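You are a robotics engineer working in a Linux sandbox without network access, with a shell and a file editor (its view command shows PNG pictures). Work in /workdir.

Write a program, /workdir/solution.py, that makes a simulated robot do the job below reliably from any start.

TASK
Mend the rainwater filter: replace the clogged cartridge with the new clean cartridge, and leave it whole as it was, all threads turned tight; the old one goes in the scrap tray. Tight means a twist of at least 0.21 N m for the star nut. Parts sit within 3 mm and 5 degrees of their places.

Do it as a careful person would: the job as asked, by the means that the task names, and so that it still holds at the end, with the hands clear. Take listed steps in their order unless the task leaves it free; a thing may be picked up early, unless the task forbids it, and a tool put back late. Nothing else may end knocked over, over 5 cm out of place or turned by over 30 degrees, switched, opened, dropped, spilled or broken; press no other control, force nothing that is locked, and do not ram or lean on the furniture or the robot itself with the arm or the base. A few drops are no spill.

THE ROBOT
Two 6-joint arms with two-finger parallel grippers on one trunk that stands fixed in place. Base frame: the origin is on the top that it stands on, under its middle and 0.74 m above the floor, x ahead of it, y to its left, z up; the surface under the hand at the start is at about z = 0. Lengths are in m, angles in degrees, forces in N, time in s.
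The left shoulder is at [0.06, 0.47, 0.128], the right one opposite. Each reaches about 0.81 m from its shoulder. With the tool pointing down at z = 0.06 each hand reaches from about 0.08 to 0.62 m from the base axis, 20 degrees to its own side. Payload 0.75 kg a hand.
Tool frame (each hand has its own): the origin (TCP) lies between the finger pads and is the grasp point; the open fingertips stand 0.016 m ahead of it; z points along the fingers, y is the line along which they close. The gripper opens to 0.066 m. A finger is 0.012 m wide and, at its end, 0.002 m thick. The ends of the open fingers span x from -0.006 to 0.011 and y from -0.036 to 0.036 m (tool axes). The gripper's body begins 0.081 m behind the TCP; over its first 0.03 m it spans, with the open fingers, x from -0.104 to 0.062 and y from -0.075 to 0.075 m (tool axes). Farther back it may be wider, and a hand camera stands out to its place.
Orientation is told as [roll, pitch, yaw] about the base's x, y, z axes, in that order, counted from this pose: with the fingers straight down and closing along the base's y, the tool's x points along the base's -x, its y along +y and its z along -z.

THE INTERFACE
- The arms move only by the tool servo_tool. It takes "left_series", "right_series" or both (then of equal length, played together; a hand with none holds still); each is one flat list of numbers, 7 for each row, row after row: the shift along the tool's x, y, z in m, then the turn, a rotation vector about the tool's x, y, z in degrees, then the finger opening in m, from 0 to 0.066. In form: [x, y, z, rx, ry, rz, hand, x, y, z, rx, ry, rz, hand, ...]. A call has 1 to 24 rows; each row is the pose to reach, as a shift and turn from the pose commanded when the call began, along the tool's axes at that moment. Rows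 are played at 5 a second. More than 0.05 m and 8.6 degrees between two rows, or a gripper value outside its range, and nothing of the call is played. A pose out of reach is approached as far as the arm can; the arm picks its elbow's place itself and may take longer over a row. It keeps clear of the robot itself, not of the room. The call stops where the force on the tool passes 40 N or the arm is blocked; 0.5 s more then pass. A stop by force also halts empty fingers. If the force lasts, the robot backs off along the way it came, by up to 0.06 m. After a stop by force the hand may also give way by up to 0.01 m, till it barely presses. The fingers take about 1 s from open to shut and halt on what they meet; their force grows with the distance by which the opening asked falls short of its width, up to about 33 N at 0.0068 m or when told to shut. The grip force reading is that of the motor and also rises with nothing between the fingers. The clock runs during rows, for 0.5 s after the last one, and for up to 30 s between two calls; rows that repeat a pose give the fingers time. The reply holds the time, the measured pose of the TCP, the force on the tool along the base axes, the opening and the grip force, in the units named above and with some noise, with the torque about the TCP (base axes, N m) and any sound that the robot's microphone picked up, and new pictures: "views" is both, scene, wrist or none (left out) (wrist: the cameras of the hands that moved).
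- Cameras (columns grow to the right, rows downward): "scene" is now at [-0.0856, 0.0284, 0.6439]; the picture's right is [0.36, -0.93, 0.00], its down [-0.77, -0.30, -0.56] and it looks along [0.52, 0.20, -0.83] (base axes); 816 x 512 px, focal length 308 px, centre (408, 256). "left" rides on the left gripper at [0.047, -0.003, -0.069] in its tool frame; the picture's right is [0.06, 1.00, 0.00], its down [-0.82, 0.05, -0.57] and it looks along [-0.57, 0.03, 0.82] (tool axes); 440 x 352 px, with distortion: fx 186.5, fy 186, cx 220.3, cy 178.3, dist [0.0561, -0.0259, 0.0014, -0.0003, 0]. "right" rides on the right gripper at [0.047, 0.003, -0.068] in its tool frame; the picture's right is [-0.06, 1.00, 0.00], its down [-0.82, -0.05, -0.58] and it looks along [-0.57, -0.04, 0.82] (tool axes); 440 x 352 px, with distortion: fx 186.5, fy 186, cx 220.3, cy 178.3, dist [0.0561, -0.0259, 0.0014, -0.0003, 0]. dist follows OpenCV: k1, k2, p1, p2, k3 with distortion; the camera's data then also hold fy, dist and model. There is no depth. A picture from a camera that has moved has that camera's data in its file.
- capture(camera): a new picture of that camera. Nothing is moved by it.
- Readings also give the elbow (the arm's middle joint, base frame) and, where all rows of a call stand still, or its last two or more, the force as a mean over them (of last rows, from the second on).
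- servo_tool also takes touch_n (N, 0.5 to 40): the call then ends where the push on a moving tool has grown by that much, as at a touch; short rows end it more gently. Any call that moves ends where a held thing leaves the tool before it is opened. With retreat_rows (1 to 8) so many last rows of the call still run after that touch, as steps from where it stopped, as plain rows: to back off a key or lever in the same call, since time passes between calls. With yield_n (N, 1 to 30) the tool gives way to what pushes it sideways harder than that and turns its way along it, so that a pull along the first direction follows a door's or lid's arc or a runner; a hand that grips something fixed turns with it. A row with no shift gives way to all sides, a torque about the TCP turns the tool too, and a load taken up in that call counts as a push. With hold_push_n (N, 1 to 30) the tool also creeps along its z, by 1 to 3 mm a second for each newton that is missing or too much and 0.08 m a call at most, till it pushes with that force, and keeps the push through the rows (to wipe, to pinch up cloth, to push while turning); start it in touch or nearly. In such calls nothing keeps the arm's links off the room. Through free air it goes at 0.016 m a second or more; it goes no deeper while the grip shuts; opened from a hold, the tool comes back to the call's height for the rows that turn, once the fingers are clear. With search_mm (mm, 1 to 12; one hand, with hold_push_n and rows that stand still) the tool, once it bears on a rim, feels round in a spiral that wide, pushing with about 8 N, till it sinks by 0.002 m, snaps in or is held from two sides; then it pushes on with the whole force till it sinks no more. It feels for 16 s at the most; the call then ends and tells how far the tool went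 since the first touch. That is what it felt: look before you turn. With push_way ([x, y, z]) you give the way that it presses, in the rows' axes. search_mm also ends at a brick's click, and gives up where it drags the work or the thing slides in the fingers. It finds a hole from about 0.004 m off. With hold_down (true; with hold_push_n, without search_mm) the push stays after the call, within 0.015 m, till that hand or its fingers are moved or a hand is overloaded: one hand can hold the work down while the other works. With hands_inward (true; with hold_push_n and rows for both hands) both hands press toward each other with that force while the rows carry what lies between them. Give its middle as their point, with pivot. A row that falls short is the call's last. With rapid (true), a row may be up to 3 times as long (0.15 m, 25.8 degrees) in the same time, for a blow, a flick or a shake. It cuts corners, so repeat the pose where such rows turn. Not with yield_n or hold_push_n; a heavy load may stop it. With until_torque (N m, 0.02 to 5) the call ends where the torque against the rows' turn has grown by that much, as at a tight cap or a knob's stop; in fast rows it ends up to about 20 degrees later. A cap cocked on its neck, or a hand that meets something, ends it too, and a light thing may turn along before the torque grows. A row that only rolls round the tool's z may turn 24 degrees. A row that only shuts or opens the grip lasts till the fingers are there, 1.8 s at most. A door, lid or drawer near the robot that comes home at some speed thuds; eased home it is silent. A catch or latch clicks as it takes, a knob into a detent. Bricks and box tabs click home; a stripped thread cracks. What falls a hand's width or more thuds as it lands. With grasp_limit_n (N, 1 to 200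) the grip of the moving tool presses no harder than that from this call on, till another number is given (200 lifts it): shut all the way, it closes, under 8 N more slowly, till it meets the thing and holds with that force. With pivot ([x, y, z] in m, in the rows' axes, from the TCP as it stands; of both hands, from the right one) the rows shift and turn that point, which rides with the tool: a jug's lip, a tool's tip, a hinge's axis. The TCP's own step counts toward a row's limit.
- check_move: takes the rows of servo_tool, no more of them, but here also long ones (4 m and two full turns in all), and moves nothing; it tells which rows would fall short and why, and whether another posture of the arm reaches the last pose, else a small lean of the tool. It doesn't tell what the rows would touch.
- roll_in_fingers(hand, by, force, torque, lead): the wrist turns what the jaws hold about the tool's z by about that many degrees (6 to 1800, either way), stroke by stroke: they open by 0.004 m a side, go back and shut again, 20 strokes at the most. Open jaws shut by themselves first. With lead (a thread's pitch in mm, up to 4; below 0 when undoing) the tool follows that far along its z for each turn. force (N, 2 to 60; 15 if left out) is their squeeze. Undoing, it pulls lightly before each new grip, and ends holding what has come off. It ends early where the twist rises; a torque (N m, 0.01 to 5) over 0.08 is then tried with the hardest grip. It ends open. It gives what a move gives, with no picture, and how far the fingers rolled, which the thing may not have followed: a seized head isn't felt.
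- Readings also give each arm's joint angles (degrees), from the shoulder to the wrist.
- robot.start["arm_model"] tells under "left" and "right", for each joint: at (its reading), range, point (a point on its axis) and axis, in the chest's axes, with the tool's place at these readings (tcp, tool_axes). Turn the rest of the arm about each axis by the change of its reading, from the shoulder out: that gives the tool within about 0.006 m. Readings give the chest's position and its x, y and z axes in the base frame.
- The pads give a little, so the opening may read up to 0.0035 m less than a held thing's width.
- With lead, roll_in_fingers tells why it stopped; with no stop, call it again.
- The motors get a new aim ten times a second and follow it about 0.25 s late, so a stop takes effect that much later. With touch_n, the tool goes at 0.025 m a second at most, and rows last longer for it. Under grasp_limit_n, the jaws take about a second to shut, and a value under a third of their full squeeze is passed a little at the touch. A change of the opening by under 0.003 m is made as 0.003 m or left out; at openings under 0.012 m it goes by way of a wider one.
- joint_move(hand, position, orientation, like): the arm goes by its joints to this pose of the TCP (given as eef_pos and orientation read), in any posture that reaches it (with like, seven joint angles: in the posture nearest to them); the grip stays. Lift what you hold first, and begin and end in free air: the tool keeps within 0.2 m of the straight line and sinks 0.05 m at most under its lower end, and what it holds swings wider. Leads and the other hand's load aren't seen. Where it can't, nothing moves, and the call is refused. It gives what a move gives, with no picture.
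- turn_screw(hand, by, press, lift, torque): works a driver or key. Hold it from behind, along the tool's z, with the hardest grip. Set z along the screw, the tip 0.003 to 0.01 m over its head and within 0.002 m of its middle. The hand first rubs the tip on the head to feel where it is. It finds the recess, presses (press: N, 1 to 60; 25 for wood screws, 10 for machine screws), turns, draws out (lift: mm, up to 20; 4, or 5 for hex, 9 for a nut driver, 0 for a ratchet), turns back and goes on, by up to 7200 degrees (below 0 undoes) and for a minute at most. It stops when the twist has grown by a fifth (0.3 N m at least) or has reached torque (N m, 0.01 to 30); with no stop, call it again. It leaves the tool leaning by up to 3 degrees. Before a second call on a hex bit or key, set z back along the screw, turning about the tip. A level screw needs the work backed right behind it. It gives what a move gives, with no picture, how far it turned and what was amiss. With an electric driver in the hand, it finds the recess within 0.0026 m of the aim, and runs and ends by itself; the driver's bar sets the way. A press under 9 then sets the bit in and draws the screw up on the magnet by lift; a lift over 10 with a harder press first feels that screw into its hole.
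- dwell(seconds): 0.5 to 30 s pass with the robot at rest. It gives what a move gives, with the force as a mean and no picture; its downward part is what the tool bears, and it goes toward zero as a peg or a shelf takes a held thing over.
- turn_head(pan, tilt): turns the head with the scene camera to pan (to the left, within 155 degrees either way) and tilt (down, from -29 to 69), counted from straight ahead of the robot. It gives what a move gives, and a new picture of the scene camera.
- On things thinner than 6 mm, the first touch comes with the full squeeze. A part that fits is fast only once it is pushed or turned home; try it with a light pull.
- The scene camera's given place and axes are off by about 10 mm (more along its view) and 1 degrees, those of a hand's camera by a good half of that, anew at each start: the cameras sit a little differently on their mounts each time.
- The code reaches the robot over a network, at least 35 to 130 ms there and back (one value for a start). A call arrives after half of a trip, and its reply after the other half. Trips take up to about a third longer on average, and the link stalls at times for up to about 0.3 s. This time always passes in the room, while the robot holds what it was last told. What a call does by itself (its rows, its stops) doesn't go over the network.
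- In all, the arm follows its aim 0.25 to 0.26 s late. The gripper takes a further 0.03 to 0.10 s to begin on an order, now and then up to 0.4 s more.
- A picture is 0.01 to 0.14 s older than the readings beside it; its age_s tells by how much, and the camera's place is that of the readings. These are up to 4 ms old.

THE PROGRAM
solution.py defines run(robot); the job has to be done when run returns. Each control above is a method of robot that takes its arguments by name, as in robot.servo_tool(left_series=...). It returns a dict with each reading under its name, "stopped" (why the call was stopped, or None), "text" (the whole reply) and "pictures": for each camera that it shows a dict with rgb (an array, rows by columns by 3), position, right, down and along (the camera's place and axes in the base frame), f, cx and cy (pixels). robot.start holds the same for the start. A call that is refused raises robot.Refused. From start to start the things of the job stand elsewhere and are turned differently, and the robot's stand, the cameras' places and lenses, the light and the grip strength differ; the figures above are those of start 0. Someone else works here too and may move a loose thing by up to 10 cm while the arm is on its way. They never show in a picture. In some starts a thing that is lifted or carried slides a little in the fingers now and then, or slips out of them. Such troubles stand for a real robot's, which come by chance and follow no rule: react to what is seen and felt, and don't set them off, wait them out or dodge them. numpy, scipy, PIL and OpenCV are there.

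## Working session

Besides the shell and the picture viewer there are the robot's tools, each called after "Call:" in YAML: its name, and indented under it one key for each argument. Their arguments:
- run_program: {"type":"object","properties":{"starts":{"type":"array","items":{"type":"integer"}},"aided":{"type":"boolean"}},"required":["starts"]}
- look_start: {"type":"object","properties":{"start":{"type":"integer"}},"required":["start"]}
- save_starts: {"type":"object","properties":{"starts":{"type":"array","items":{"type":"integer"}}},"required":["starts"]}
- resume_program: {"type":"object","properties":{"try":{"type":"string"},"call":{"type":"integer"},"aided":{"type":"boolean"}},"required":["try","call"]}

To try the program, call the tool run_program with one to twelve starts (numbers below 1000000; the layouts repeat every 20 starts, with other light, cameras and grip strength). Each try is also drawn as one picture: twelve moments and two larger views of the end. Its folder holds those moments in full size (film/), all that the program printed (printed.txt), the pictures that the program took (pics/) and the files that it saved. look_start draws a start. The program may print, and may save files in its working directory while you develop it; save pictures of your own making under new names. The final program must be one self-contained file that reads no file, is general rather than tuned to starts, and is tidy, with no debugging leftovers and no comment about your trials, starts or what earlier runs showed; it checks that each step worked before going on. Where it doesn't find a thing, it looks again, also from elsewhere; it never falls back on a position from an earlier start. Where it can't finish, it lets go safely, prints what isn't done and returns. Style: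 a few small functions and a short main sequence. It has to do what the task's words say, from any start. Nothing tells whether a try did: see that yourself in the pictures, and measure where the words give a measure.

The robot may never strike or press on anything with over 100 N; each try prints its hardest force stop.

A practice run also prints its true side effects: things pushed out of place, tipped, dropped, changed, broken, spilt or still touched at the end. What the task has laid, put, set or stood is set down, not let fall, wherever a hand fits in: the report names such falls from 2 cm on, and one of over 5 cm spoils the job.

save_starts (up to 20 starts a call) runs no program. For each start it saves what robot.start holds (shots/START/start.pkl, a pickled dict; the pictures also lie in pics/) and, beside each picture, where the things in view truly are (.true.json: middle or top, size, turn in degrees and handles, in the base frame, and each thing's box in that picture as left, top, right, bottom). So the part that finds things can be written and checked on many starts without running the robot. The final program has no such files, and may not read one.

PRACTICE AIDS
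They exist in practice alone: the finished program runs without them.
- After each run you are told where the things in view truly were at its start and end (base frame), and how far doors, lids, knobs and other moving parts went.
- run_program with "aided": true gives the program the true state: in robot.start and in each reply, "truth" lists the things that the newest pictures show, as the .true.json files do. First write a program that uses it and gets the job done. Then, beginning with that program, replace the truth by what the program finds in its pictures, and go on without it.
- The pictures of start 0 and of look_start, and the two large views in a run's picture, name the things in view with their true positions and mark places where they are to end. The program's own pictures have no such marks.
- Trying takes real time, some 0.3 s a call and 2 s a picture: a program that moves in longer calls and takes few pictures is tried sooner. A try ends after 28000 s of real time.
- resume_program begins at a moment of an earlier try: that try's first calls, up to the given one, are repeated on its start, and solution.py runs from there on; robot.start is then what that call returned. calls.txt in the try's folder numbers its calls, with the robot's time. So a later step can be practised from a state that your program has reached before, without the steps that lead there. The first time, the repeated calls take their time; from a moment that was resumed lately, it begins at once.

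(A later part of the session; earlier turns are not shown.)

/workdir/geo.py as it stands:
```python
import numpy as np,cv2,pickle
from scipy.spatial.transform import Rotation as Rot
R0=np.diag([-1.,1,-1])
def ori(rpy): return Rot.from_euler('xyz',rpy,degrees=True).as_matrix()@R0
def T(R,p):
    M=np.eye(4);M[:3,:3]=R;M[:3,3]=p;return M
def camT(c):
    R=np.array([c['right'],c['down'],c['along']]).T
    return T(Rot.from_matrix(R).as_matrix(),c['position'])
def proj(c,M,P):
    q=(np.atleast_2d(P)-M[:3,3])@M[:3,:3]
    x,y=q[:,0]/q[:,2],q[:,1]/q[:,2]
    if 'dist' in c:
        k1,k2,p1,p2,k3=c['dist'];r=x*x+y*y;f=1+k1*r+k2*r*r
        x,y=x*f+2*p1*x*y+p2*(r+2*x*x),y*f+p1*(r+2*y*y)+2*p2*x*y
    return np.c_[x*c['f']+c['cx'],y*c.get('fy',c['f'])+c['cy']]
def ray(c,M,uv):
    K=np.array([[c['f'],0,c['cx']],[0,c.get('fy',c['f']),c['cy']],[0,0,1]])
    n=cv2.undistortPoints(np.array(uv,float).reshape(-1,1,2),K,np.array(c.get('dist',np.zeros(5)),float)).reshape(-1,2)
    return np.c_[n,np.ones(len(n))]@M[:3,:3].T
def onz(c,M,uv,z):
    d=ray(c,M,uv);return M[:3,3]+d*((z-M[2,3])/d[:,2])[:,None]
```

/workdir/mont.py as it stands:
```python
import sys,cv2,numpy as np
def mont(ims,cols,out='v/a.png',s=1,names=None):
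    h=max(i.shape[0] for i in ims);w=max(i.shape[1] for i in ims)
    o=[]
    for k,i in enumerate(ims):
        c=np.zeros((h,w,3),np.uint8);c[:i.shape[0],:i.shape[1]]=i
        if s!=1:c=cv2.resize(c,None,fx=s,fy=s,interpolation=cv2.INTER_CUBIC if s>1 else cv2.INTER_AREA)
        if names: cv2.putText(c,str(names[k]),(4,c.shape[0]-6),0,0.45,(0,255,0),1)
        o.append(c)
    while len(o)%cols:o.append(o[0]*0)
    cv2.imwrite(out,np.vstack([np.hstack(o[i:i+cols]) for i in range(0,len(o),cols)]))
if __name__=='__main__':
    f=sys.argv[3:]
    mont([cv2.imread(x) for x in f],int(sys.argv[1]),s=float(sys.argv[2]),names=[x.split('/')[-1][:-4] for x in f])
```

View /workdir/v/a.png

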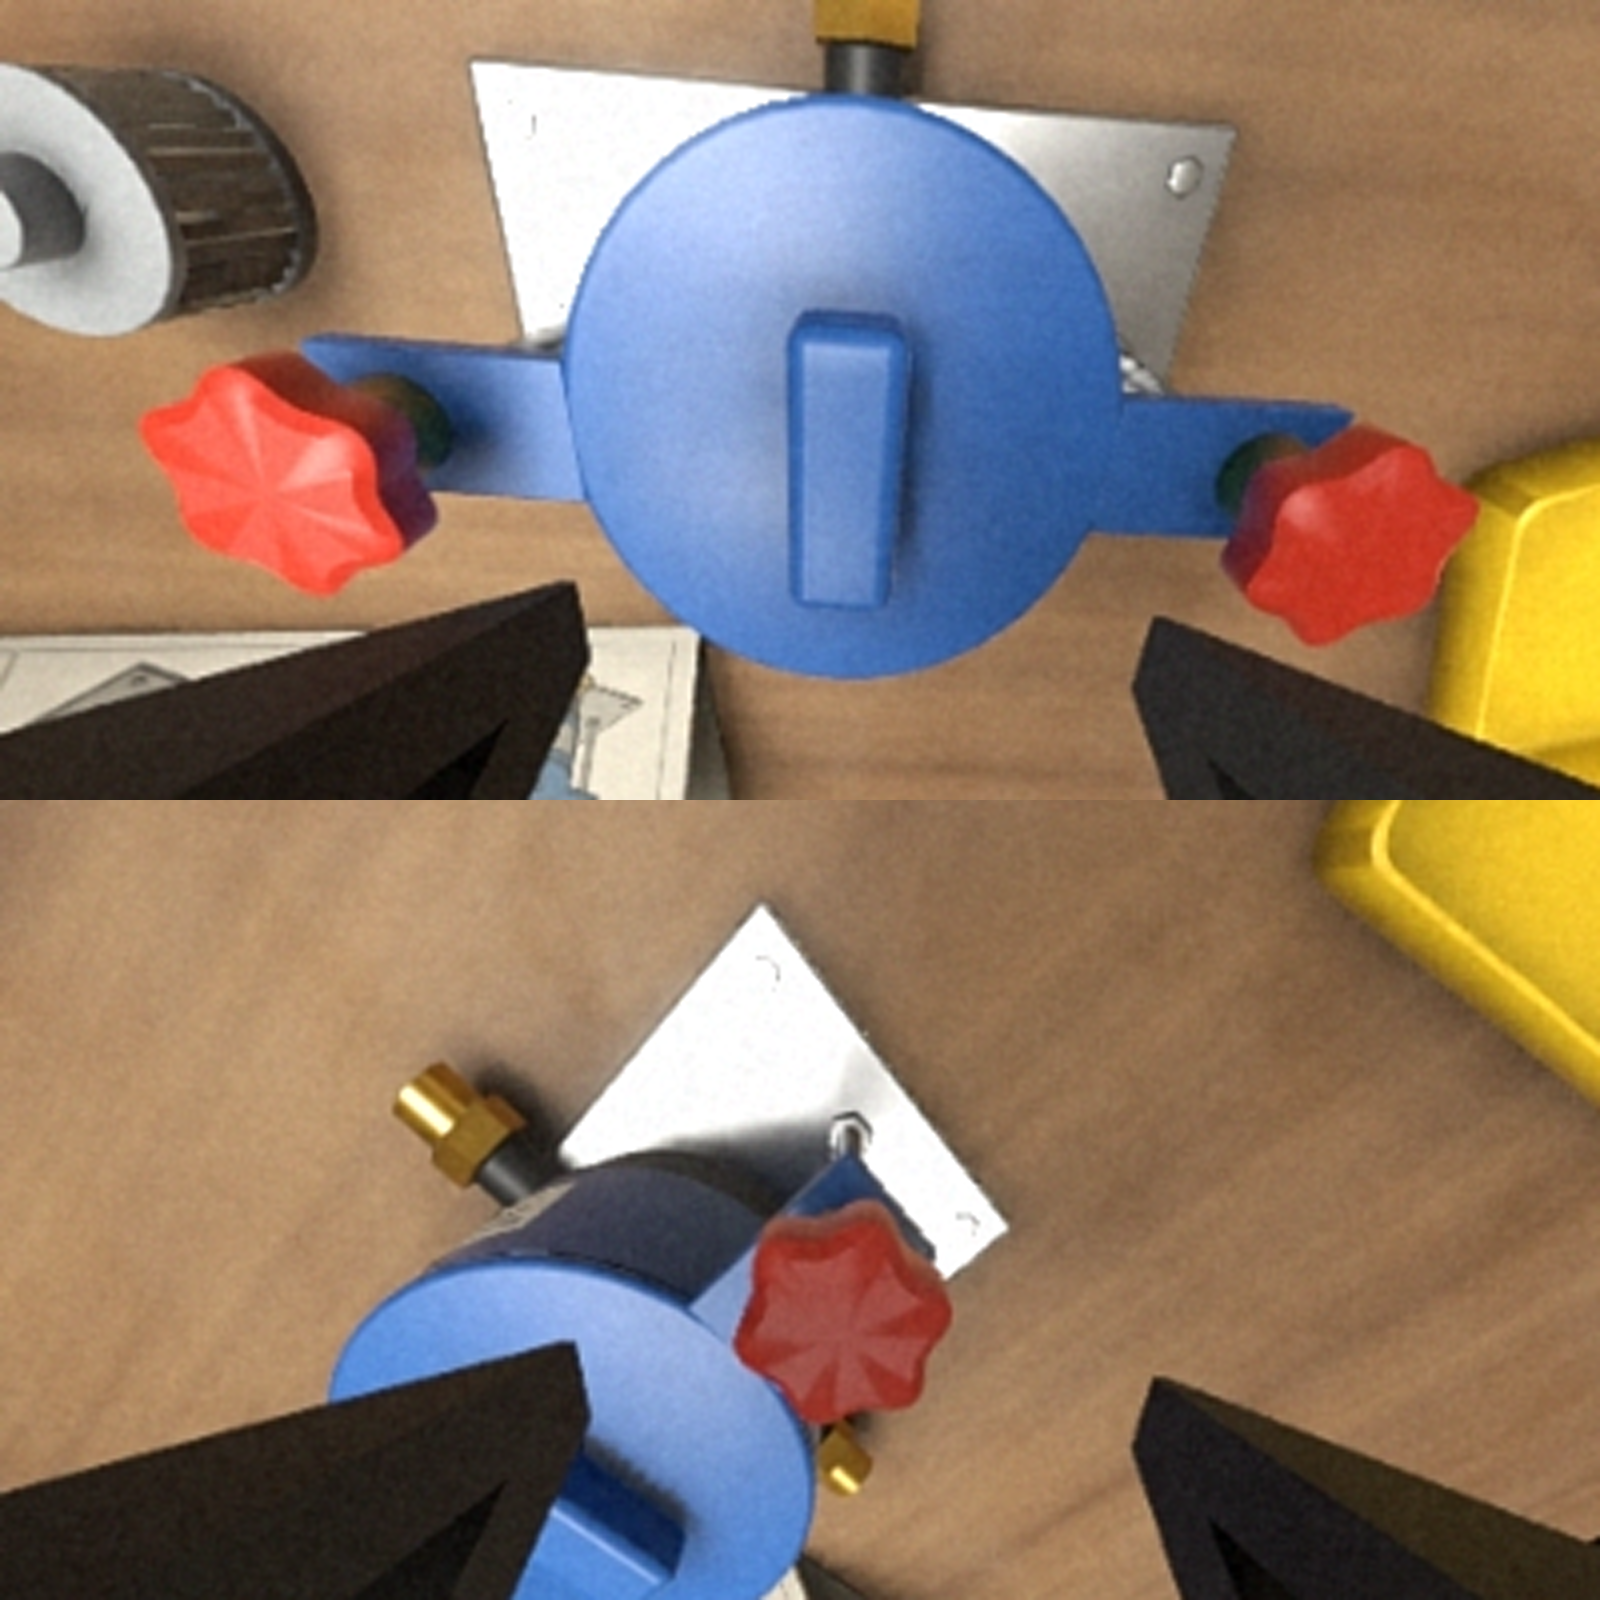

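```bash
cd /workdir; cat > trk.py <<'EOF'
from geo import *
def ring(r,n=48,c=(0,0)):
    a=np.arange(n)*2*np.pi/n;return np.c_[r*np.cos(a),r*np.sin(a)]+c
def rect(a,b,step=0.005,c=(0,0)):
    k=np.array([[a,-b],[a,b],[-a,b],[-a,-b],[a,-b]])
    return np.vstack([np.linspace(p,q,max(2,int(np.linalg.norm(q-p)/step)),endpoint=False) for p,q in zip(k,k[1:])])+c
def rectn(a,b,na,nb,c=(0,0)):
    k=np.array([[a,-b],[a,b],[-a,b],[-a,-b],[a,-b]])
    return np.vstack([np.linspace(p,q,n,endpoint=False) for p,q,n in zip(k,k[1:],(nb,na,nb,na))])+c
def star(r,d,n=48,c=(0,0),ph=0):
    a=np.arange(n)*2*np.pi/n;rr=r-d+d*np.cos(6*a);return np.c_[rr*np.cos(a+ph),rr*np.sin(a+ph)]+c
class Prism:
    def __init__(s,poly,z0,z1,use='tfs',name=''):
        s.poly=poly;s.z0=z0;s.z1=z1;s.use=use;s.name=name
        nx=np.roll(poly,-1,0);s.mid=(poly+nx)/2;t=nx-poly;s.t=t/np.linalg.norm(t,axis=1)[:,None];s.n=s.t[:,::-1]*[1,-1]
        s.sup=(s.n@poly.T).max(1)
    def sel(s,eye):
        front=((eye[:2]-s.mid)*s.n).sum(1)>0
        out=[]
        if 't' in s.use: out+=[(0,i,0) for i in np.nonzero(~front)[0]]
        if 'c' in s.use: out+=[(0,i,0) for i in np.nonzero(front)[0]]
        if 'f' in s.use: out+=[(1,i,0) for i in np.nonzero(front)[0]]
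        if 's' in s.use:
            n=max(1,int((s.z1-s.z0)/0.006))
            out+=[(2 if front[i] else 3,i,(j+.5)/n) for i in np.nonzero(front!=np.roll(front,1))[0] for j in range(n)]
        return np.array(out).reshape(-1,3)
    def pts(s,sel):
        k=sel[:,0];i=sel[:,1].astype(int)
        xy=np.where((k<2)[:,None],s.mid[i],s.poly[i]);z=np.where(k==0,s.z1,s.z0+(s.z1-s.z0)*sel[:,2])
        t=np.where((k<2)[:,None],np.c_[s.t[i],0*z],np.c_[0*z,0*z,np.where(k==2,-1,1)])
        return np.c_[xy,z],t
    def hides(s,eye,P,far=0.99):
        d=P-eye
        N=np.vstack([np.c_[s.n,0*s.sup],[0,0,1],[0,0,-1]]);h=np.r_[s.sup,s.z1,-s.z0]+0.0007-N@eye
        den=d@N.T;tt=h/np.where(abs(den)<1e-12,1e-12,den)
        lo=np.where(den<0,tt,0).max(1);hi=np.where(den>=0,tt,far).min(1)
        return lo<np.minimum(hi,far)
def sample(img,uv):
    uv=uv.astype(np.float32);return cv2.remap(img,uv[...,0],uv[...,1],cv2.INTER_LINEAR,borderMode=cv2.BORDER_REPLICATE)
def normals(c,M,P,t):
    uv=proj(c,M,P);d=proj(c,M,P+t*1e-4)-uv;d/=np.linalg.norm(d,axis=1)[:,None];return uv,np.c_[-d[:,1],d[:,0]]
def find(img,uv,n,w):
    s=np.arange(-w-1,w+1.01,0.5);tg=n[:,::-1]*[1,-1]
    pr=sum(sample(img,uv[:,None]+s[None,:,None]*n[:,None]+k*tg[:,None]) for k in (-1,0,1))/3
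    g=np.linalg.norm(pr[:,2:]-pr[:,:-2],axis=2);s=s[1:-1]
    pk=(g[:,1:-1]>=g[:,2:])&(g[:,1:-1]>g[:,:-2])
    sc=pk*g[:,1:-1]*np.exp(-.5*(s[1:-1]/w)**2);j=sc.argmax(1)+1;r=np.arange(len(j))
    a,b,cc=g[r,j-1],g[r,j],g[r,j+1]
    return s[j]+0.25*(a-cc)/np.minimum(a-2*b+cc,-1e-6),sc.max(1)
def fingermask(c):
    g=cv2.GaussianBlur(c['rgb'],(0,0),1).max(2)<65
    n,l=cv2.connectedComponents(g.astype(np.uint8))
    m=np.isin(l,[x for x in np.unique(l[230:300]) if x])
    m[:140]=0
    return cv2.dilate(m.astype(np.uint8),np.ones((7,7)))>0
def visible(c,M,solids,mask=None):
    eye=M[:3,3];out=[]
    H,W=c['rgb'].shape[:2]
    for s in solids:
        sel=s.sel(eye);P,t=s.pts(sel);ok=((P-eye)@M[:3,2])>0.5*np.linalg.norm(P-eye,axis=1)
        for o in solids:
            if o is not s and len(P): ok&=~o.hides(eye,P,3 if o.name==s.name else 0.99)
        uv=proj(c,M,P) if len(P) else np.zeros((0,2));ok&=(uv>4).all(1)&(uv<[W-5,H-5]).all(1)
        if mask is not None:
            q=np.clip(uv.round().astype(int),0,[W-1,H-1]);ok&=~mask[q[:,1],q[:,0]]
        out.append(sel[ok])
    return out
def allpts(solids,sels):
    a=[s.pts(x) for s,x in zip(solids,sels)];return np.vstack([x[0] for x in a]),np.vstack([x[1] for x in a])
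def nudge(M,x): return T(Rot.from_rotvec(x[3:]).as_matrix()@M[:3,:3],M[:3,3]+x[:3])
def prep(c): return cv2.GaussianBlur(c['rgb'].astype(np.float32),(0,0),0.7)
def fitcam(c,M,solids,mask=None,ws=(12,8,6,4,3,2,2),sig=(0.01,0.1)):
    img=prep(c);x=np.zeros(6);M0=M;pr=np.diag(1/np.repeat(sig,3)**2)
    for w in ws:
        P,t=allpts(solids,visible(c,M,solids,mask));uv,n=normals(c,M,P,t);d,g=find(img,uv,n,w);tgt=uv+n*d[:,None]
        for it in range(4):
            f=lambda x:((proj(c,nudge(M0,x),P)-tgt)*n).sum(1)
            r=f(x);J=np.array([(f(x+e*1e-6)-r)/1e-6 for e in np.eye(6)]).T
            wt=np.clip(g/15,0,1)**2/(1+(r/(w/4))**2)
            x=x-np.linalg.solve(J.T@(J*wt[:,None])+pr,J.T@(wt*r)+pr@x)
        M=nudge(M0,x)
    return M,np.mean((abs(r)<1)&(g>6))
def draw(c,M,solids,mask=None,s=2):
    im=cv2.resize(c['rgb'][...,::-1].copy(),None,fx=s,fy=s,interpolation=cv2.INTER_CUBIC)
    P,t=allpts(solids,visible(c,M,solids,mask))
    for u in (proj(c,M,P)+.5)*s-.5: cv2.circle(im,(int(u[0]*16),int(u[1]*16)),14,(0,255,0),-1,cv2.LINE_AA,4)
    return im
EOF
cat > t1.py <<'EOF'
from trk import *
from mont import mont
L=pickle.load(open('runs/002_start0/log.pkl','rb'))
c=L[0]['pictures']['scene']
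print(onz(c,camT(c),[(408,296),(497,326)],0.004))
d=pickle.load(open('shots/2/start.pkl','rb'))['pictures']['scene']
print(onz(d,camT(d),np.array([(27,845),(438,950)])/3.5+[370,0],0.004))
S=[Prism(rect(.065,.1),0,.004,'t',name='plate'),Prism(ring(.053),.118,.124,'tc',name='b'),Prism(ring(.05),.0,.118,'',name='b'),Prism(rect(.013,.095),.118,.124,'tf',name='b'),
 Prism(star(.0155,.0015,c=(0,.082),ph=np.pi/2),.146,.161,'tfs',name='r1'),Prism(star(.0155,.0015,c=(0,-.082),ph=np.pi/2),.146,.161,'tfs',name='r2'),Prism(rect(.095,.01),.01,.03,'',name='p')]
ims=[]
for o in L[3:17]:
    c=o['pictures']['left'];M=camT(c);M[:3,3]-=[.27,.03,0];m=fingermask(c)
    M2,q=fitcam(c,M,S,m,ws=(16,16,12,8,6,4,3,2,2))
    print(o['left_eef_pos'],o['left_orientation'],((M2-M)[:3,3]*1000).round(1),Rot.from_matrix(M2[:3,:3]@M[:3,:3].T).as_rotvec(degrees=True).round(2),round(q,2))
    ims.append(draw(c,M2,S,m)[:500])
mont([ims[i] for i in (0,2,8,12)],2)
EOF
python3 t1.py
```

```text
[[ 0.21473355  0.14296811  0.004     ]
 [ 0.21606891 -0.06372921  0.004     ]]
[[ 0.20460668  0.17671771  0.004     ]
 [ 0.21339705 -0.02931797  0.004     ]]
[0.2698, 0.1129, 0.2916] [0.1, 0.0, -0.4] [ 0.9 11.8  7.3] [-0.63  0.31 -0.14] 0.49
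[0.2716, 0.1099, 0.2351] [1.1, 0.6, -0.3] [ 9.7 12.1 -5.6] [-1.12  2.37 -0.56] 0.67
[0.2703, 0.1115, 0.1951] [1.0, 0.6, -0.3] [ 7.6  6.4 -5. ] [-0.15  2.5  -0.08] 0.58
[0.2703, 0.1116, 0.1946] [0.8, 0.4, -0.1] [ 7.9  6.3 -5.6] [-0.15  2.49 -0.07] 0.6
[0.2706, 0.1113, 0.1946] [0.7, 0.3, -0.1] [ 7.6  3.9 -5. ] [ 0.43  2.48 -0.12] 0.59
[0.2708, 0.1116, 0.1946] [0.7, 0.2, -0.1] [11.8  4.6 -4.5] [ 0.28  3.35 -0.37] 0.54
[0.2702, 0.1119, 0.1948] [0.5, 0.2, -0.1] [ 7.9  6.1 -5.7] [-0.04  2.49 -0.13] 0.63
[0.2703, 0.1123, 0.2053] [0.4, 0.7, -44.7] [ 7.2  1.7 -1.9] [1.19 1.85 0.73] 0.59
[0.2705, 0.1123, 0.2062] [-0.1, 0.7, -89.5] [ 8.3 -0.3 -4. ] [1.31 1.96 0.24] 0.54
[0.2705, 0.1119, 0.2072] [-0.5, 0.4, -134.5] [-1.9  0.  -0.2] [ 0.84 -2.31 -0.22] 0.58
[0.2704, 0.1118, 0.2073] [0.2, 0.5, -60.1] [ 12.4   5.2 -14.8] [-2.96  2.95 -0.73] 0.47
[0.2699, 0.1114, 0.2075] [0.5, -0.3, 44.6] [ 4.4  5.2 -4.6] [0.19 2.1  0.6 ] 0.51
[0.2712, 0.0313, 0.2109] [-0.2, -0.2, 0.5] [ 8.  -3.1 -2.7] [3.34 2.22 0.1 ] 0.55
[0.2714, 0.0309, 0.2112] [-0.2, -0.2, 0.4] [ 7.9 -3.7 -3. ] [ 3.33  2.19 -0.02] 0.56
```

View /workdir/v/a.png

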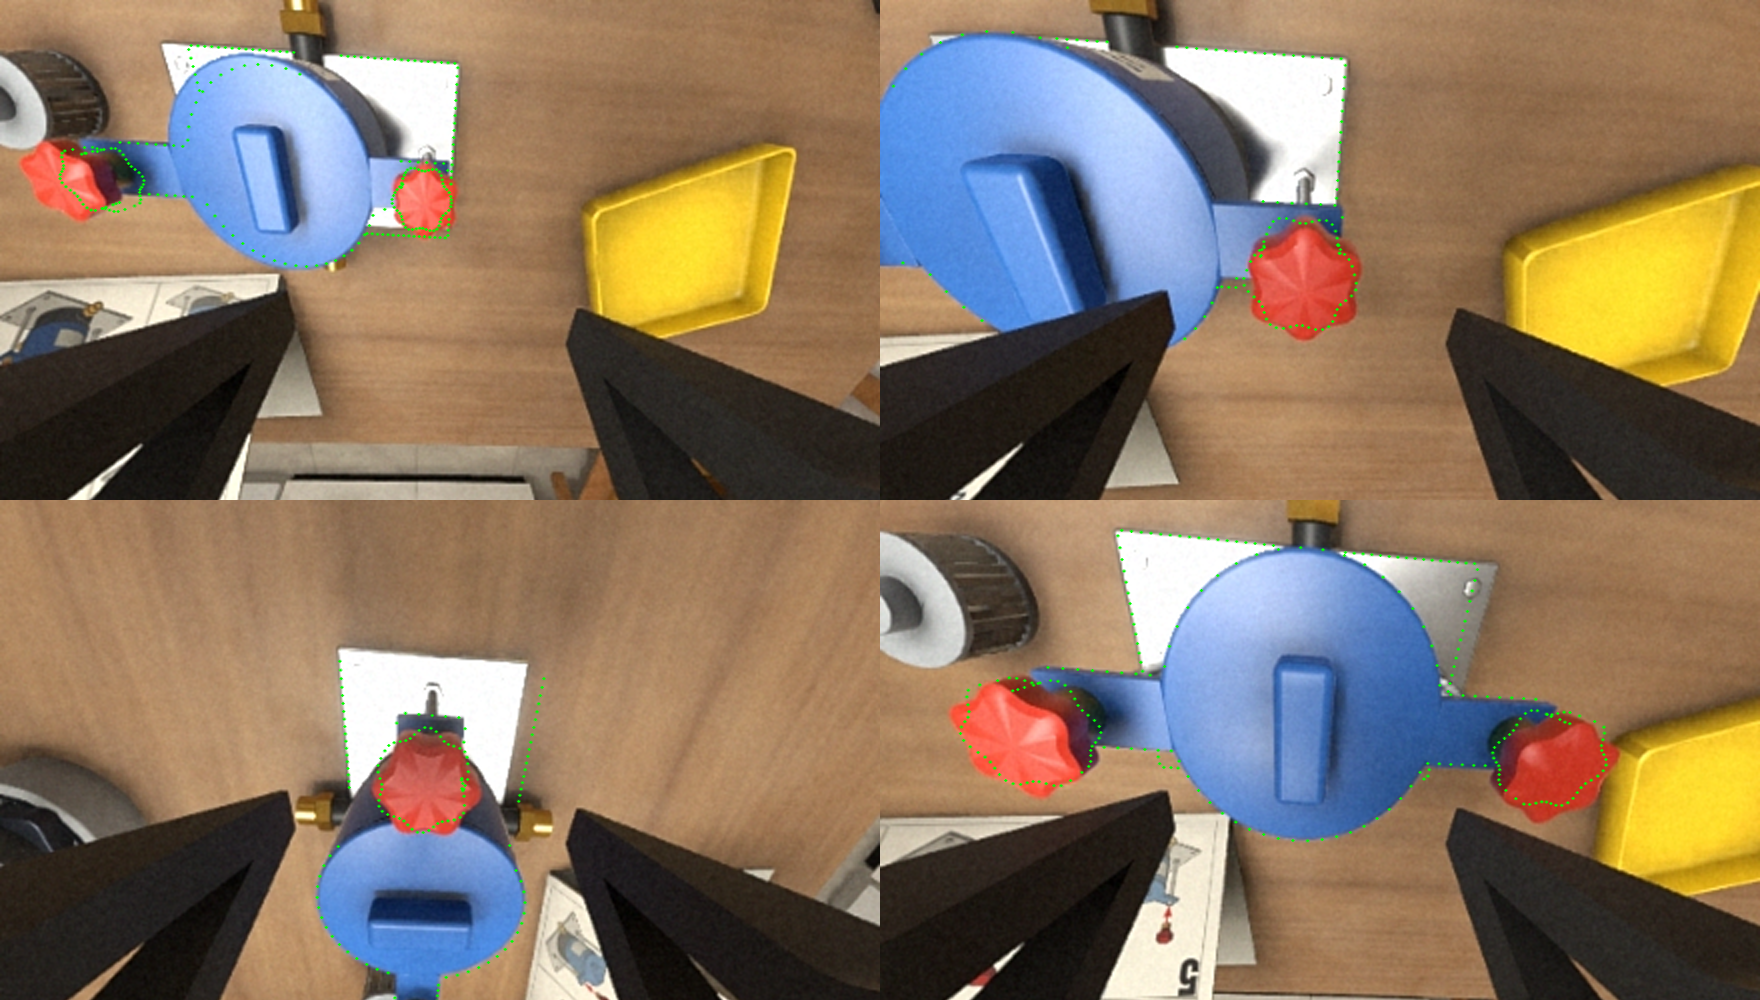

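```bash
cd /workdir; cat > ba.py <<'EOF'
from trk import *
def bundle(views,build,D,free,ws=(4,3,3,2,2,2)):
    """views: list of dict(c,M,mask); refines M and D"""
    for w in ws:
        A=np.zeros((len(free),len(free)));b=np.zeros(len(free));rs=[]
        S=build(D);Ss=[build({**D,k:D[k]+1e-6}) for k in free]
        for v in views:
            c=v['c'];v['M'],v['q']=fitcam(c,v['M'],S,v['mask'],ws=(w,w));M=v['M']
            sel=visible(c,M,S,v['mask']);P,t=allpts(S,sel);uv,n=normals(c,M,P,t);d,g=find(prep(c),uv,n,w)
            r=-d;wt=np.clip(g/15,0,1)**2/(1+(r/(w/3))**2)
            Jc=np.array([((proj(c,nudge(M,e*1e-6),P)-uv)*n).sum(1)/1e-6 for e in np.eye(6)]).T
            Jd=np.array([((proj(c,M,allpts(s,sel)[0])-uv)*n).sum(1)/1e-6 for s in Ss]).T
            sw=np.sqrt(wt);Jc*=sw[:,None];Jd*=sw[:,None];r=r*sw
            Q=np.linalg.qr(Jc)[0];Jd-=Q@(Q.T@Jd);A+=Jd.T@Jd;b+=Jd.T@r;rs.append(np.median(abs(d)))
        dx=-np.linalg.solve(A+np.eye(len(free))*1e5,b)
        for k,x in zip(free,dx):D[k]+=x
        print(w,round(np.mean(rs),3),{k:round(float(D[k])*1000,2) for k in free})
    return D
EOF
cat > t1.py <<'EOF'
from ba import *
from mont import mont
L=pickle.load(open('runs/002_start0/log.pkl','rb'))
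D=dict(pa=.06,pb=.105,cr=.053,cz=.124,ea=.012,eb=.095,ez0=.118,ez=.124,nr=.017,nd=.0015,n0=.148,n1=.161)
def build(D):
    globals().update(D)
    return [Prism(rectn(pa,pb,24,40),0,.004,'t',name='plate'),Prism(ring(cr,96),cz-.006,cz,'t',name='b'),Prism(ring(.05),.0,.118,'',name='b'),Prism(rectn(ea,eb,6,40),ez0,ez,'tf',name='b'),
 Prism(star(nr,nd,c=(0,.082),ph=np.pi/2),n0,n1,'tfs',name='r1'),Prism(star(nr,nd,c=(0,-.082),ph=np.pi/2),n0,n1,'tfs',name='r2'),Prism(rect(.095,.01),.01,.03,'',name='p')]
V=[]
for o in L[3:17]:
    c=o['pictures']['left'];M=camT(c);M[:3,3]-=[.27,.03,0];m=fingermask(c)
    M2,q=fitcam(c,nudge(M,np.array([.006,0,-.003,.03,.035,0])),build(D),m,ws=(16,16,12,8,6,4,3,2,2))
    V.append(dict(c=c,M=M2,M0=M,mask=m,o=o))
bundle(V,build,D,list(D),ws=(6,6,5,4,3,3,2,2,2,2))
for v in V:
    o,M,M2=v['o'],v['M0'],v['M']
    print(o['left_eef_pos'],o['left_orientation'],((M2-M)[:3,3]*1000).round(1),Rot.from_matrix(M2[:3,:3]@M[:3,:3].T).as_rotvec(degrees=True).round(2),round(v['q'],2))
mont([draw(V[i]['c'],V[i]['M'],build(D),V[i]['mask'])[:450] for i in (0,2,8,12)],2)
EOF
python3 t1.py
```

```text
6 0.569 {'pa': 59.92, 'pb': 105.21, 'cr': 52.92, 'cz': 126.5, 'ea': 12.59, 'eb': 95.0, 'ez0': 122.25, 'ez': 127.9, 'nr': 16.52, 'nd': 0.42, 'n0': 151.09, 'n1': 163.08}
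6 0.385 {'pa': 59.04, 'pb': 104.16, 'cr': 52.8, 'cz': 124.77, 'ea': 12.46, 'eb': 94.47, 'ez0': 118.14, 'ez': 126.79, 'nr': 15.26, 'nd': -0.77, 'n0': 150.26, 'n1': 161.55}
5 0.263 {'pa': 58.55, 'pb': 103.34, 'cr': 52.72, 'cz': 122.93, 'ea': 12.45, 'eb': 94.43, 'ez0': 115.87, 'ez': 124.88, 'nr': 14.16, 'nd': -1.34, 'n0': 147.93, 'n1': 160.38}
4 0.166 {'pa': 58.54, 'pb': 103.28, 'cr': 52.77, 'cz': 122.52, 'ea': 12.54, 'eb': 94.6, 'ez0': 115.32, 'ez': 124.18, 'nr': 14.09, 'nd': -1.4, 'n0': 147.7, 'n1': 160.02}
3 0.147 {'pa': 58.54, 'pb': 103.27, 'cr': 52.78, 'cz': 122.4, 'ea': 12.7, 'eb': 94.71, 'ez0': 115.69, 'ez': 123.66, 'nr': 14.05, 'nd': -1.42, 'n0': 147.61, 'n1': 159.97}
3 0.141 {'pa': 58.54, 'pb': 103.25, 'cr': 52.78, 'cz': 122.35, 'ea': 12.78, 'eb': 94.79, 'ez0': 116.05, 'ez': 123.36, 'nr': 14.03, 'nd': -1.42, 'n0': 147.57, 'n1': 159.94}
2 0.134 {'pa': 58.56, 'pb': 103.25, 'cr': 52.79, 'cz': 122.32, 'ea': 12.88, 'eb': 94.86, 'ez0': 116.36, 'ez': 123.09, 'nr': 14.03, 'nd': -1.42, 'n0': 147.61, 'n1': 159.95}
2 0.132 {'pa': 58.57, 'pb': 103.26, 'cr': 52.8, 'cz': 122.35, 'ea': 12.95, 'eb': 94.9, 'ez0': 116.7, 'ez': 122.9, 'nr': 14.03, 'nd': -1.43, 'n0': 147.65, 'n1': 159.99}
2 0.133 {'pa': 58.58, 'pb': 103.27, 'cr': 52.8, 'cz': 122.36, 'ea': 12.98, 'eb': 94.91, 'ez0': 116.83, 'ez': 122.87, 'nr': 14.03, 'nd': -1.43, 'n0': 147.68, 'n1': 160.02}
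2 0.131 {'pa': 58.57, 'pb': 103.27, 'cr': 52.8, 'cz': 122.36, 'ea': 13.0, 'eb': 94.92, 'ez0': 116.87, 'ez': 122.81, 'nr': 14.03, 'nd': -1.43, 'n0': 147.67, 'n1': 160.01}
[0.2698, 0.1129, 0.2916] [0.1, 0.0, -0.4] [ 0.2  2.5 -7.1] [ 1.47 -0.67 -0.01] 0.94
[0.2716, 0.1099, 0.2351] [1.1, 0.6, -0.3] [-0.   2.1 -5.8] [ 1.42 -0.64 -0.14] 0.94
[0.2703, 0.1115, 0.1951] [1.0, 0.6, -0.3] [-0.2  2.6 -6.4] [ 1.45 -0.67 -0.23] 0.99
[0.2703, 0.1116, 0.1946] [0.8, 0.4, -0.1] [ 0.   2.4 -7.1] [ 1.47 -0.7  -0.23] 0.99
[0.2706, 0.1113, 0.1946] [0.7, 0.3, -0.1] [-0.3  2.6 -7.2] [ 1.49 -0.71 -0.25] 0.99
[0.2708, 0.1116, 0.1946] [0.7, 0.2, -0.1] [-0.2  2.7 -7.2] [ 1.47 -0.7  -0.25] 0.99
[0.2702, 0.1119, 0.1948] [0.5, 0.2, -0.1] [-0.1  2.7 -7.1] [ 1.47 -0.74 -0.27] 0.99
[0.2703, 0.1123, 0.2053] [0.4, 0.7, -44.7] [ 1.6  2.3 -6.8] [ 1.01 -0.73  0.15] 0.95
[0.2705, 0.1123, 0.2062] [-0.1, 0.7, -89.5] [ 2.1  0.9 -6.5] [ 0.65 -0.58  0.01] 0.95
[0.2705, 0.1119, 0.2072] [-0.5, 0.4, -134.5] [ 1.9 -0.2 -6.4] [ 0.66 -0.25  0.01] 0.93
[0.2704, 0.1118, 0.2073] [0.2, 0.5, -60.1] [ 1.9  2.  -6.5] [ 0.85 -0.71 -0.35] 0.95
[0.2699, 0.1114, 0.2075] [0.5, -0.3, 44.6] [-1.3  1.5 -7.6] [ 1.74 -0.37 -0.38] 0.91
[0.2712, 0.0313, 0.2109] [-0.2, -0.2, 0.5] [ 0.2  2.7 -7.7] [ 1.37 -0.68  0.08] 0.93
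[0.2714, 0.0309, 0.2112] [-0.2, -0.2, 0.4] [ 0.1  2.  -7.7] [ 1.37 -0.71 -0.08] 0.91
```

View /workdir/v/a.png

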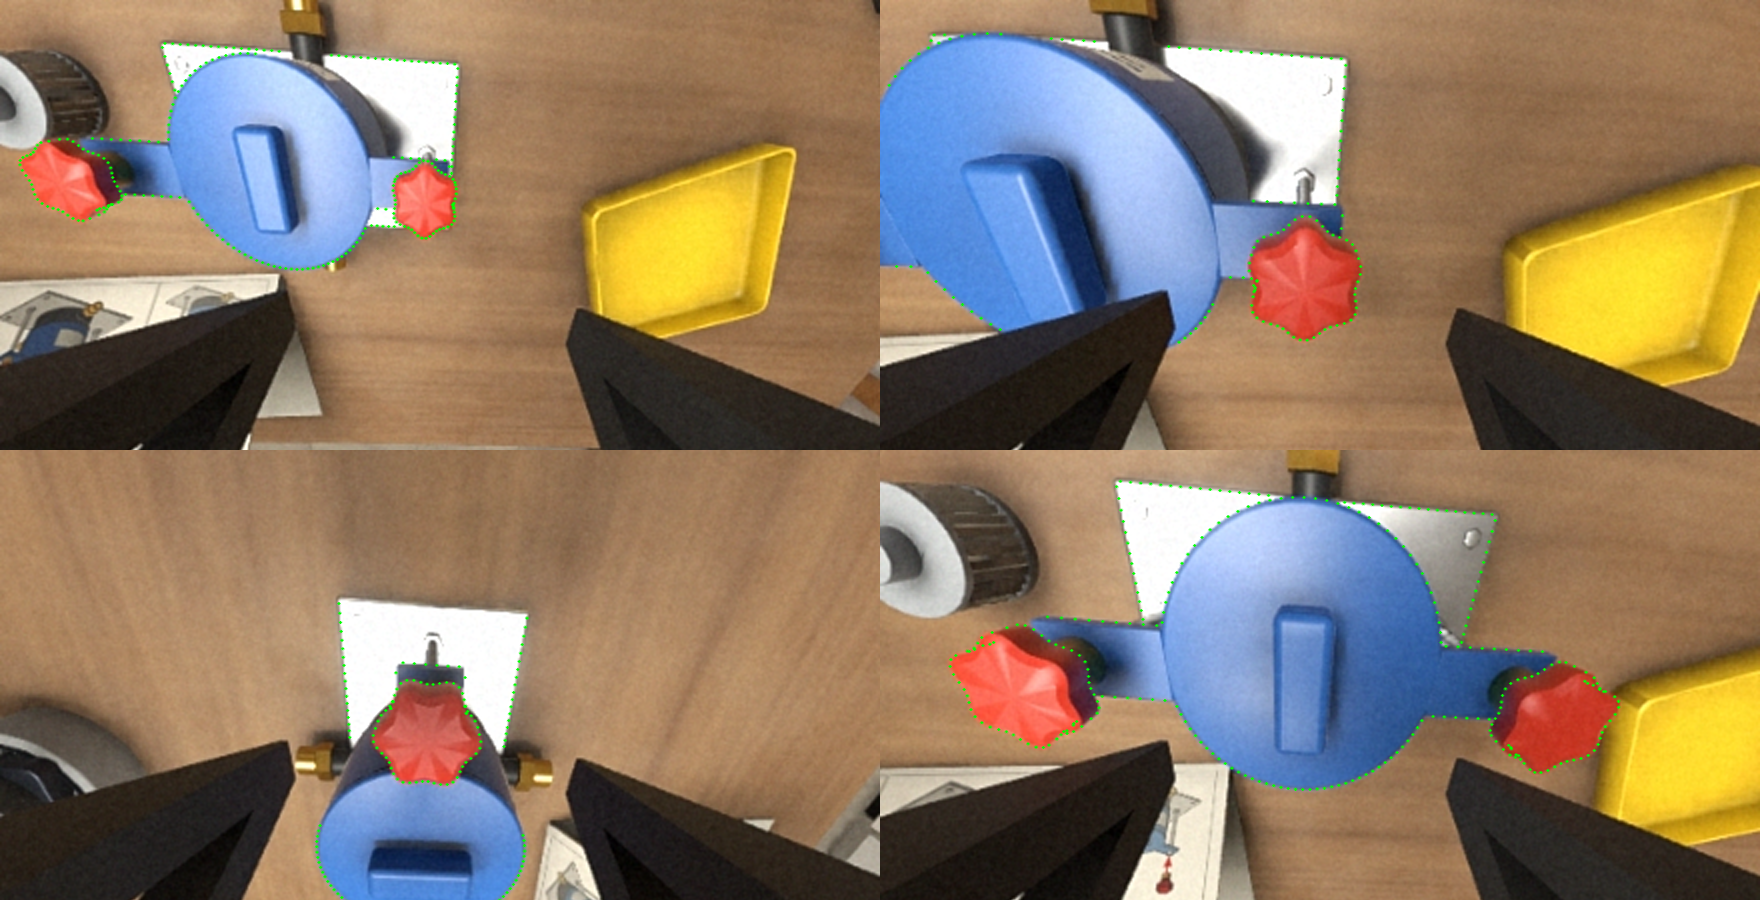

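```bash
cd /workdir
cat > solution.py <<'EOF'
import numpy as np, pickle
from scipy.spatial.transform import Rotation as Rot
R0=np.diag([-1.,1,-1])
def ori(rpy): return Rot.from_euler('xyz',rpy,degrees=True).as_matrix()@R0
LOG=[]
class Arm:
    def __init__(s,robot,h):
        s.r=robot;s.h=h;s.read(robot.start);s.cp=s.p.copy();s.cR=s.R.copy();s.g=0.066
    def read(s,o):
        s.o=o;s.p=np.array(o[s.h+'_eef_pos']);s.R=ori(o[s.h+'_orientation'])
    def jm(s,p,rpy):
        o=s.r.joint_move(hand=s.h,position=[float(x) for x in p],orientation=rpy)
        s.cp=np.array(p);s.cR=ori(rpy);s.read(o);LOG.append((s.h,s.cp,s.cR,o));print(o['text'][:300])
    def go(s,p,R=None,g=None,step=0.03,**k):
        p=np.array(p,float);R=s.cR if R is None else R
        if g is not None:s.g=g
        d=s.cR.T@(p-s.cp);rv=Rot.from_matrix(s.cR.T@R).as_rotvec(degrees=True)
        n=int(max(1,np.ceil(np.linalg.norm(d)/step),np.ceil(np.linalg.norm(rv)/8)))
        rows=[]
        for i in range(1,n+1): rows+=list(d*i/n)+list(rv*i/n)+[s.g]
        o=s.r.servo_tool(**{s.h+'_series':[float(x) for x in rows]},**k)
        s.cp=p;s.cR=R;s.read(o);LOG.append((s.h,p,R,o))
        if o['stopped']:print(o['stopped'])
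        return o
def run(robot):
    A={1:Arm(robot,'left'),-1:Arm(robot,'right')}
    F=np.array([t for t in robot.start['truth'] if t['name']=='filter cover'][0]['centre'])*[1,1,0]
    rng=np.random.default_rng(0)
    for s,a in A.items():
        a.go(a.cp+[0,0,.03])
        a.jm([0.25,s*.33,0.33],[0,0,0])
    for s,a in A.items():
        for x,y,z,yaw,g in [(0,.08,.28,0,.066),(0,0,.26,0,.045),(0,0,.21,0,.03),(0,0,.21,-45,.015),(0,0,.21,-90,0),(0,0,.21,-135,.066),(0,0,.24,-180,.03),(0,0.08,.21,-90,.066),(0,-.06,.24,-30,.066),(0,.16,.24,-90,.02),(-.03,.24,.2,-90,.066),(-.03,.22,.13,-90,.04),(-.03,.2,.22,-90,.066),(0,.08,.21,-45,.066)]:
            a.go(F+[x,s*y,z],ori([0,0,s*yaw]),g,views='wrist')
        c=a.cp
        for i in range(14): a.go(c+rng.normal(size=3)*0.005,ori([rng.normal(),rng.normal(),-45*s]),views='wrist' if i<6 else 'none')
        a.go([0.25,s*.33,0.33],ori([0,0,0]))
    pickle.dump((robot.start,F,LOG),open('log.pkl','wb'))
EOF
```

```text
(no output)
```

Call:
run_program:
  starts: [0,1,2,7,11,18]
  aided: true

```text
start 0: the program ran to its end; ended at 87 s after 62 calls; force stops 0; side effects: none; picture: runs/003_start0/film.png
truly, at the start (base frame, m): clean cartridge middle [0.246, -0.156, 0.039], turned 179.0 degrees; filter cover middle [0.27, 0.03, 0.095], turned -90.0 degrees; star nut middle [0.27, 0.112, 0.143], turned -90.0 degrees; star nut middle [0.27, -0.052, 0.143], turned -90.0 degrees; scrap top [0.344, 0.344, 0.004], turned -69.0 degrees; leaflet middle [0.491, -0.23, 0.133], turned -86.0 degrees; scrap tray middle [0.344, 0.344, 0.018], turned -69.0 degrees
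truly, at the end (base frame, m): clean cartridge middle [0.246, -0.156, 0.039], turned 179.0 degrees; filter cover middle [0.27, 0.03, 0.095], turned -90.0 degrees; star nut middle [0.27, 0.112, 0.143], turned -90.0 degrees; star nut middle [0.27, -0.052, 0.143], turned -90.0 degrees; scrap top [0.344, 0.344, 0.004], turned -69.0 degrees; scrap tray middle [0.344, 0.344, 0.018], turned -69.0 degrees; leaflet middle [0.491, -0.23, 0.133], turned -86.0 degrees
time_s: 2.4
left_eef_pos: [0.2515, 0.3282, 0.3264]
left_orientation: [0.7, 0.9, -0.1]
left_ft_force: [4.0, -2.7, 4.8]
left_torque: [0.12, 0.22, -0.01]
left_opening: 0.066
left_finger_force: 0.0
left_joint angles: [36.5, -19.1, 0.0, 90.6, 0.0, 109.7, 36.3]
left_elbow: [0.0259, 0.4948, 0.4309]
right_e
time_s: 5.6
left_eef_pos: [0.2513, 0.3286, 0.3262]
left_orientation: [0.7, 1.0, -0.2]
left_ft_force: [2.7, -3.0, 3.0]
left_torque: [0.11, 0.17, 0.0]
left_opening: 0.066
left_finger_force: 0.1
left_joint angles: [36.5, -19.2, 0.0, 90.8, 0.0, 109.7, 36.3]
left_elbow: [0.0259, 0.4948, 0.4309]
right_eef

start 1: the program ran to its end; ended at 82 s after 62 calls; force stops 0; side effects: none; picture: runs/003_start1/film.png
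truly, at the start (base frame, m): clean cartridge middle [0.161, -0.222, 0.039], turned -77.0 degrees; filter cover middle [0.22, -0.02, 0.095], turned -90.0 degrees; star nut middle [0.22, 0.062, 0.143], turned -90.0 degrees; star nut middle [0.22, -0.102, 0.143], turned -90.0 degrees; scrap top [0.267, 0.209, 0.004], turned -64.0 degrees; leaflet middle [0.424, -0.306, 0.133], turned -81.0 degrees; scrap tray middle [0.267, 0.209, 0.018], turned -64.0 degrees
truly, at the end (base frame, m): clean cartridge middle [0.161, -0.222, 0.039], turned -77.0 degrees; filter cover middle [0.22, -0.02, 0.095], turned -90.0 degrees; star nut middle [0.22, 0.062, 0.143], turned -90.0 degrees; star nut middle [0.22, -0.102, 0.143], turned -90.0 degrees; scrap top [0.267, 0.209, 0.004], turned -64.0 degrees; leaflet middle [0.424, -0.306, 0.133], turned -81.0 degrees; scrap tray middle [0.267, 0.209, 0.018], turned -64.0 degrees
time_s: 2.9
left_eef_pos: [0.2518, 0.3279, 0.3265]
left_orientation: [0.6, 0.9, -0.1]
left_ft_force: [4.5, -4.6, 6.4]
left_torque: [0.17, 0.21, 0.07]
left_opening: 0.0659
left_finger_force: 0.1
left_joint angles: [36.5, -19.1, 0.0, 90.7, 0.1, 109.6, 36.4]
left_elbow: [0.026, 0.495, 0.4311]
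right_eef
time_s: 5.0
left_eef_pos: [0.2513, 0.3284, 0.3262]
left_orientation: [0.6, 0.9, -0.1]
left_ft_force: [4.1, -4.0, 5.5]
left_torque: [0.18, 0.16, -0.01]
left_opening: 0.0659
left_finger_force: 0.1
left_joint angles: [36.4, -19.3, 0.0, 90.8, 0.1, 109.6, 36.3]
left_elbow: [0.025, 0.495, 0.4312]
right_ee

start 2: the program ran to its end; ended at 82 s after 62 calls; force stops 0; side effects: none; picture: runs/003_start2/film.png
truly, at the start (base frame, m): clean cartridge middle [0.316, -0.127, 0.039], turned 168.0 degrees; filter cover middle [0.27, 0.08, 0.095], turned -90.0 degrees; star nut middle [0.27, 0.162, 0.143], turned -90.0 degrees; star nut middle [0.27, -0.002, 0.143], turned -90.0 degrees; scrap top [0.27, 0.302, 0.004], turned -73.0 degrees; scrap tray middle [0.27, 0.302, 0.018], turned -73.0 degrees
truly, at the end (base frame, m): clean cartridge middle [0.316, -0.127, 0.039], turned 168.0 degrees; filter cover middle [0.27, 0.08, 0.095], turned -90.0 degrees; star nut middle [0.27, 0.162, 0.143], turned -90.0 degrees; star nut middle [0.27, -0.002, 0.143], turned -90.0 degrees; scrap top [0.27, 0.302, 0.004], turned -73.0 degrees; scrap tray middle [0.27, 0.302, 0.018], turned -73.0 degrees; leaflet middle [0.503, -0.14, 0.133], turned -88.0 degrees
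time_s: 2.2
left_eef_pos: [0.2526, 0.3269, 0.3259]
left_orientation: [0.4, 0.6, 0.1]
left_ft_force: [3.8, -4.0, 3.3]
left_torque: [-0.04, -0.04, 0.01]
left_opening: 0.066
left_finger_force: 0.0
left_joint angles: [36.5, -19.2, 0.0, 90.7, 0.1, 109.2, 36.6]
left_elbow: [0.0261, 0.495, 0.4309]
right_ee
time_s: 4.4
left_eef_pos: [0.2522, 0.3274, 0.3253]
left_orientation: [0.5, 0.7, 0.0]
left_ft_force: [2.8, -2.9, 1.5]
left_torque: [-0.13, -0.15, -0.01]
left_opening: 0.066
left_finger_force: 0.0
left_joint angles: [36.5, -19.2, 0.0, 90.9, 0.1, 109.2, 36.5]
left_elbow: [0.0261, 0.495, 0.4309]
right_e

start 7: the program ran to its end; ended at 84 s after 62 calls; force stops 0; side effects: none; picture: runs/003_start7/film.png
truly, at the start (base frame, m): clean cartridge middle [0.336, -0.282, 0.039], turned -78.0 degrees; filter cover middle [0.32, -0.07, 0.095], turned -90.0 degrees; star nut middle [0.32, 0.012, 0.143], turned -90.0 degrees; star nut middle [0.32, -0.152, 0.143], turned -90.0 degrees; scrap top [0.382, 0.201, 0.004], turned -125.0 degrees; leaflet middle [0.546, -0.372, 0.133], turned -81.0 degrees; scrap tray middle [0.382, 0.201, 0.018], turned -125.0 degrees
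truly, at the end (base frame, m): clean cartridge middle [0.336, -0.282, 0.039], turned -78.0 degrees; filter cover middle [0.32, -0.07, 0.095], turned -90.0 degrees; star nut middle [0.32, 0.012, 0.143], turned -90.0 degrees; star nut middle [0.32, -0.152, 0.143], turned -90.0 degrees; scrap top [0.382, 0.201, 0.004], turned -125.0 degrees; leaflet middle [0.546, -0.372, 0.133], turned -81.0 degrees; scrap tray middle [0.382, 0.201, 0.018], turned -125.0 degrees
time_s: 2.3
left_eef_pos: [0.252, 0.3291, 0.3268]
left_orientation: [0.4, 1.0, 0.0]
left_ft_force: [5.3, -2.3, 5.3]
left_torque: [0.13, 0.18, -0.06]
left_opening: 0.066
left_finger_force: 0.0
left_joint angles: [36.1, -19.2, 0.0, 90.6, 0.3, 109.7, 36.2]
left_elbow: [0.026, 0.495, 0.431]
right_eef_po
time_s: 4.9
left_eef_pos: [0.2518, 0.3292, 0.3266]
left_orientation: [0.5, 1.0, 0.0]
left_ft_force: [4.1, -2.4, 4.5]
left_torque: [0.07, 0.2, -0.04]
left_opening: 0.066
left_finger_force: 0.2
left_joint angles: [36.1, -19.2, 0.0, 90.7, 0.3, 109.7, 36.2]
left_elbow: [0.026, 0.495, 0.431]
right_eef_po

start 11: the program ran to its end; ended at 83 s after 62 calls; force stops 0; side effects: none; picture: runs/003_start11/film.png
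truly, at the start (base frame, m): clean cartridge middle [0.282, -0.194, 0.039], turned 179.0 degrees; filter cover middle [0.27, 0.08, 0.095], turned -90.0 degrees; star nut middle [0.27, 0.162, 0.143], turned -90.0 degrees; star nut middle [0.27, -0.002, 0.143], turned -90.0 degrees; scrap top [0.349, 0.353, 0.004], turned -101.0 degrees; leaflet middle [0.513, -0.12, 0.133], turned -90.0 degrees; scrap tray middle [0.349, 0.353, 0.018], turned -101.0 degrees
truly, at the end (base frame, m): clean cartridge middle [0.282, -0.194, 0.039], turned 179.0 degrees; filter cover middle [0.27, 0.08, 0.095], turned -90.0 degrees; star nut middle [0.27, 0.162, 0.143], turned -90.0 degrees; star nut middle [0.27, -0.002, 0.143], turned -90.0 degrees; scrap top [0.349, 0.353, 0.004], turned -101.0 degrees; scrap tray middle [0.349, 0.353, 0.018], turned -101.0 degrees; leaflet middle [0.513, -0.12, 0.133], turned -90.0 degrees
time_s: 2.0
left_eef_pos: [0.2521, 0.3275, 0.3266]
left_orientation: [0.6, 0.8, -0.3]
left_ft_force: [3.8, -3.3, 4.6]
left_torque: [0.06, 0.16, 0.0]
left_opening: 0.066
left_finger_force: 0.0
left_joint angles: [36.5, -19.0, 0.0, 90.5, 0.1, 109.6, 36.2]
left_elbow: [0.027, 0.495, 0.4309]
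right_eef_p
time_s: 5.0
left_eef_pos: [0.2518, 0.3279, 0.3261]
left_orientation: [0.6, 0.9, -0.3]
left_ft_force: [3.8, -3.2, 4.0]
left_torque: [0.08, 0.15, 0.01]
left_opening: 0.066
left_finger_force: 0.0
left_joint angles: [36.5, -19.1, 0.0, 90.6, 0.1, 109.6, 36.2]
left_elbow: [0.0259, 0.4949, 0.4311]
right_ee

start 18: the program ran to its end; ended at 82 s after 62 calls; force stops 0; side effects: none; picture: runs/003_start18/film.png
truly, at the start (base frame, m): clean cartridge middle [0.237, -0.217, 0.039], turned -48.0 degrees; filter cover middle [0.17, -0.02, 0.095], turned -90.0 degrees; star nut middle [0.17, 0.062, 0.143], turned -90.0 degrees; star nut middle [0.17, -0.102, 0.143], turned -90.0 degrees; scrap top [0.114, 0.221, 0.004], turned -56.0 degrees; leaflet middle [0.426, -0.218, 0.133], turned -89.0 degrees; scrap tray middle [0.114, 0.221, 0.018], turned -56.0 degrees
truly, at the end (base frame, m): clean cartridge middle [0.237, -0.217, 0.039], turned -48.0 degrees; filter cover middle [0.17, -0.02, 0.095], turned -90.0 degrees; star nut middle [0.17, 0.062, 0.143], turned -90.0 degrees; star nut middle [0.17, -0.102, 0.143], turned -90.0 degrees; scrap top [0.114, 0.221, 0.004], turned -56.0 degrees; leaflet middle [0.426, -0.218, 0.133], turned -89.0 degrees; scrap tray middle [0.114, 0.221, 0.018], turned -56.0 degrees
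time_s: 2.7
left_eef_pos: [0.252, 0.3278, 0.3268]
left_orientation: [0.6, 0.8, -0.1]
left_ft_force: [3.7, -3.5, 5.2]
left_torque: [0.16, 0.13, 0.04]
left_opening: 0.066
left_finger_force: 0.1
left_joint angles: [36.5, -19.1, 0.0, 90.6, 0.1, 109.6, 36.3]
left_elbow: [0.0259, 0.495, 0.4309]
right_eef_
time_s: 4.8
left_eef_pos: [0.2514, 0.3286, 0.3259]
left_orientation: [0.6, 0.9, -0.2]
left_ft_force: [2.9, -3.2, 3.6]
left_torque: [0.08, 0.08, 0.07]
left_opening: 0.066
left_finger_force: 0.0
left_joint angles: [36.4, -19.3, 0.0, 90.9, 0.1, 109.5, 36.2]
left_elbow: [0.0251, 0.4949, 0.431]
right_eef
```

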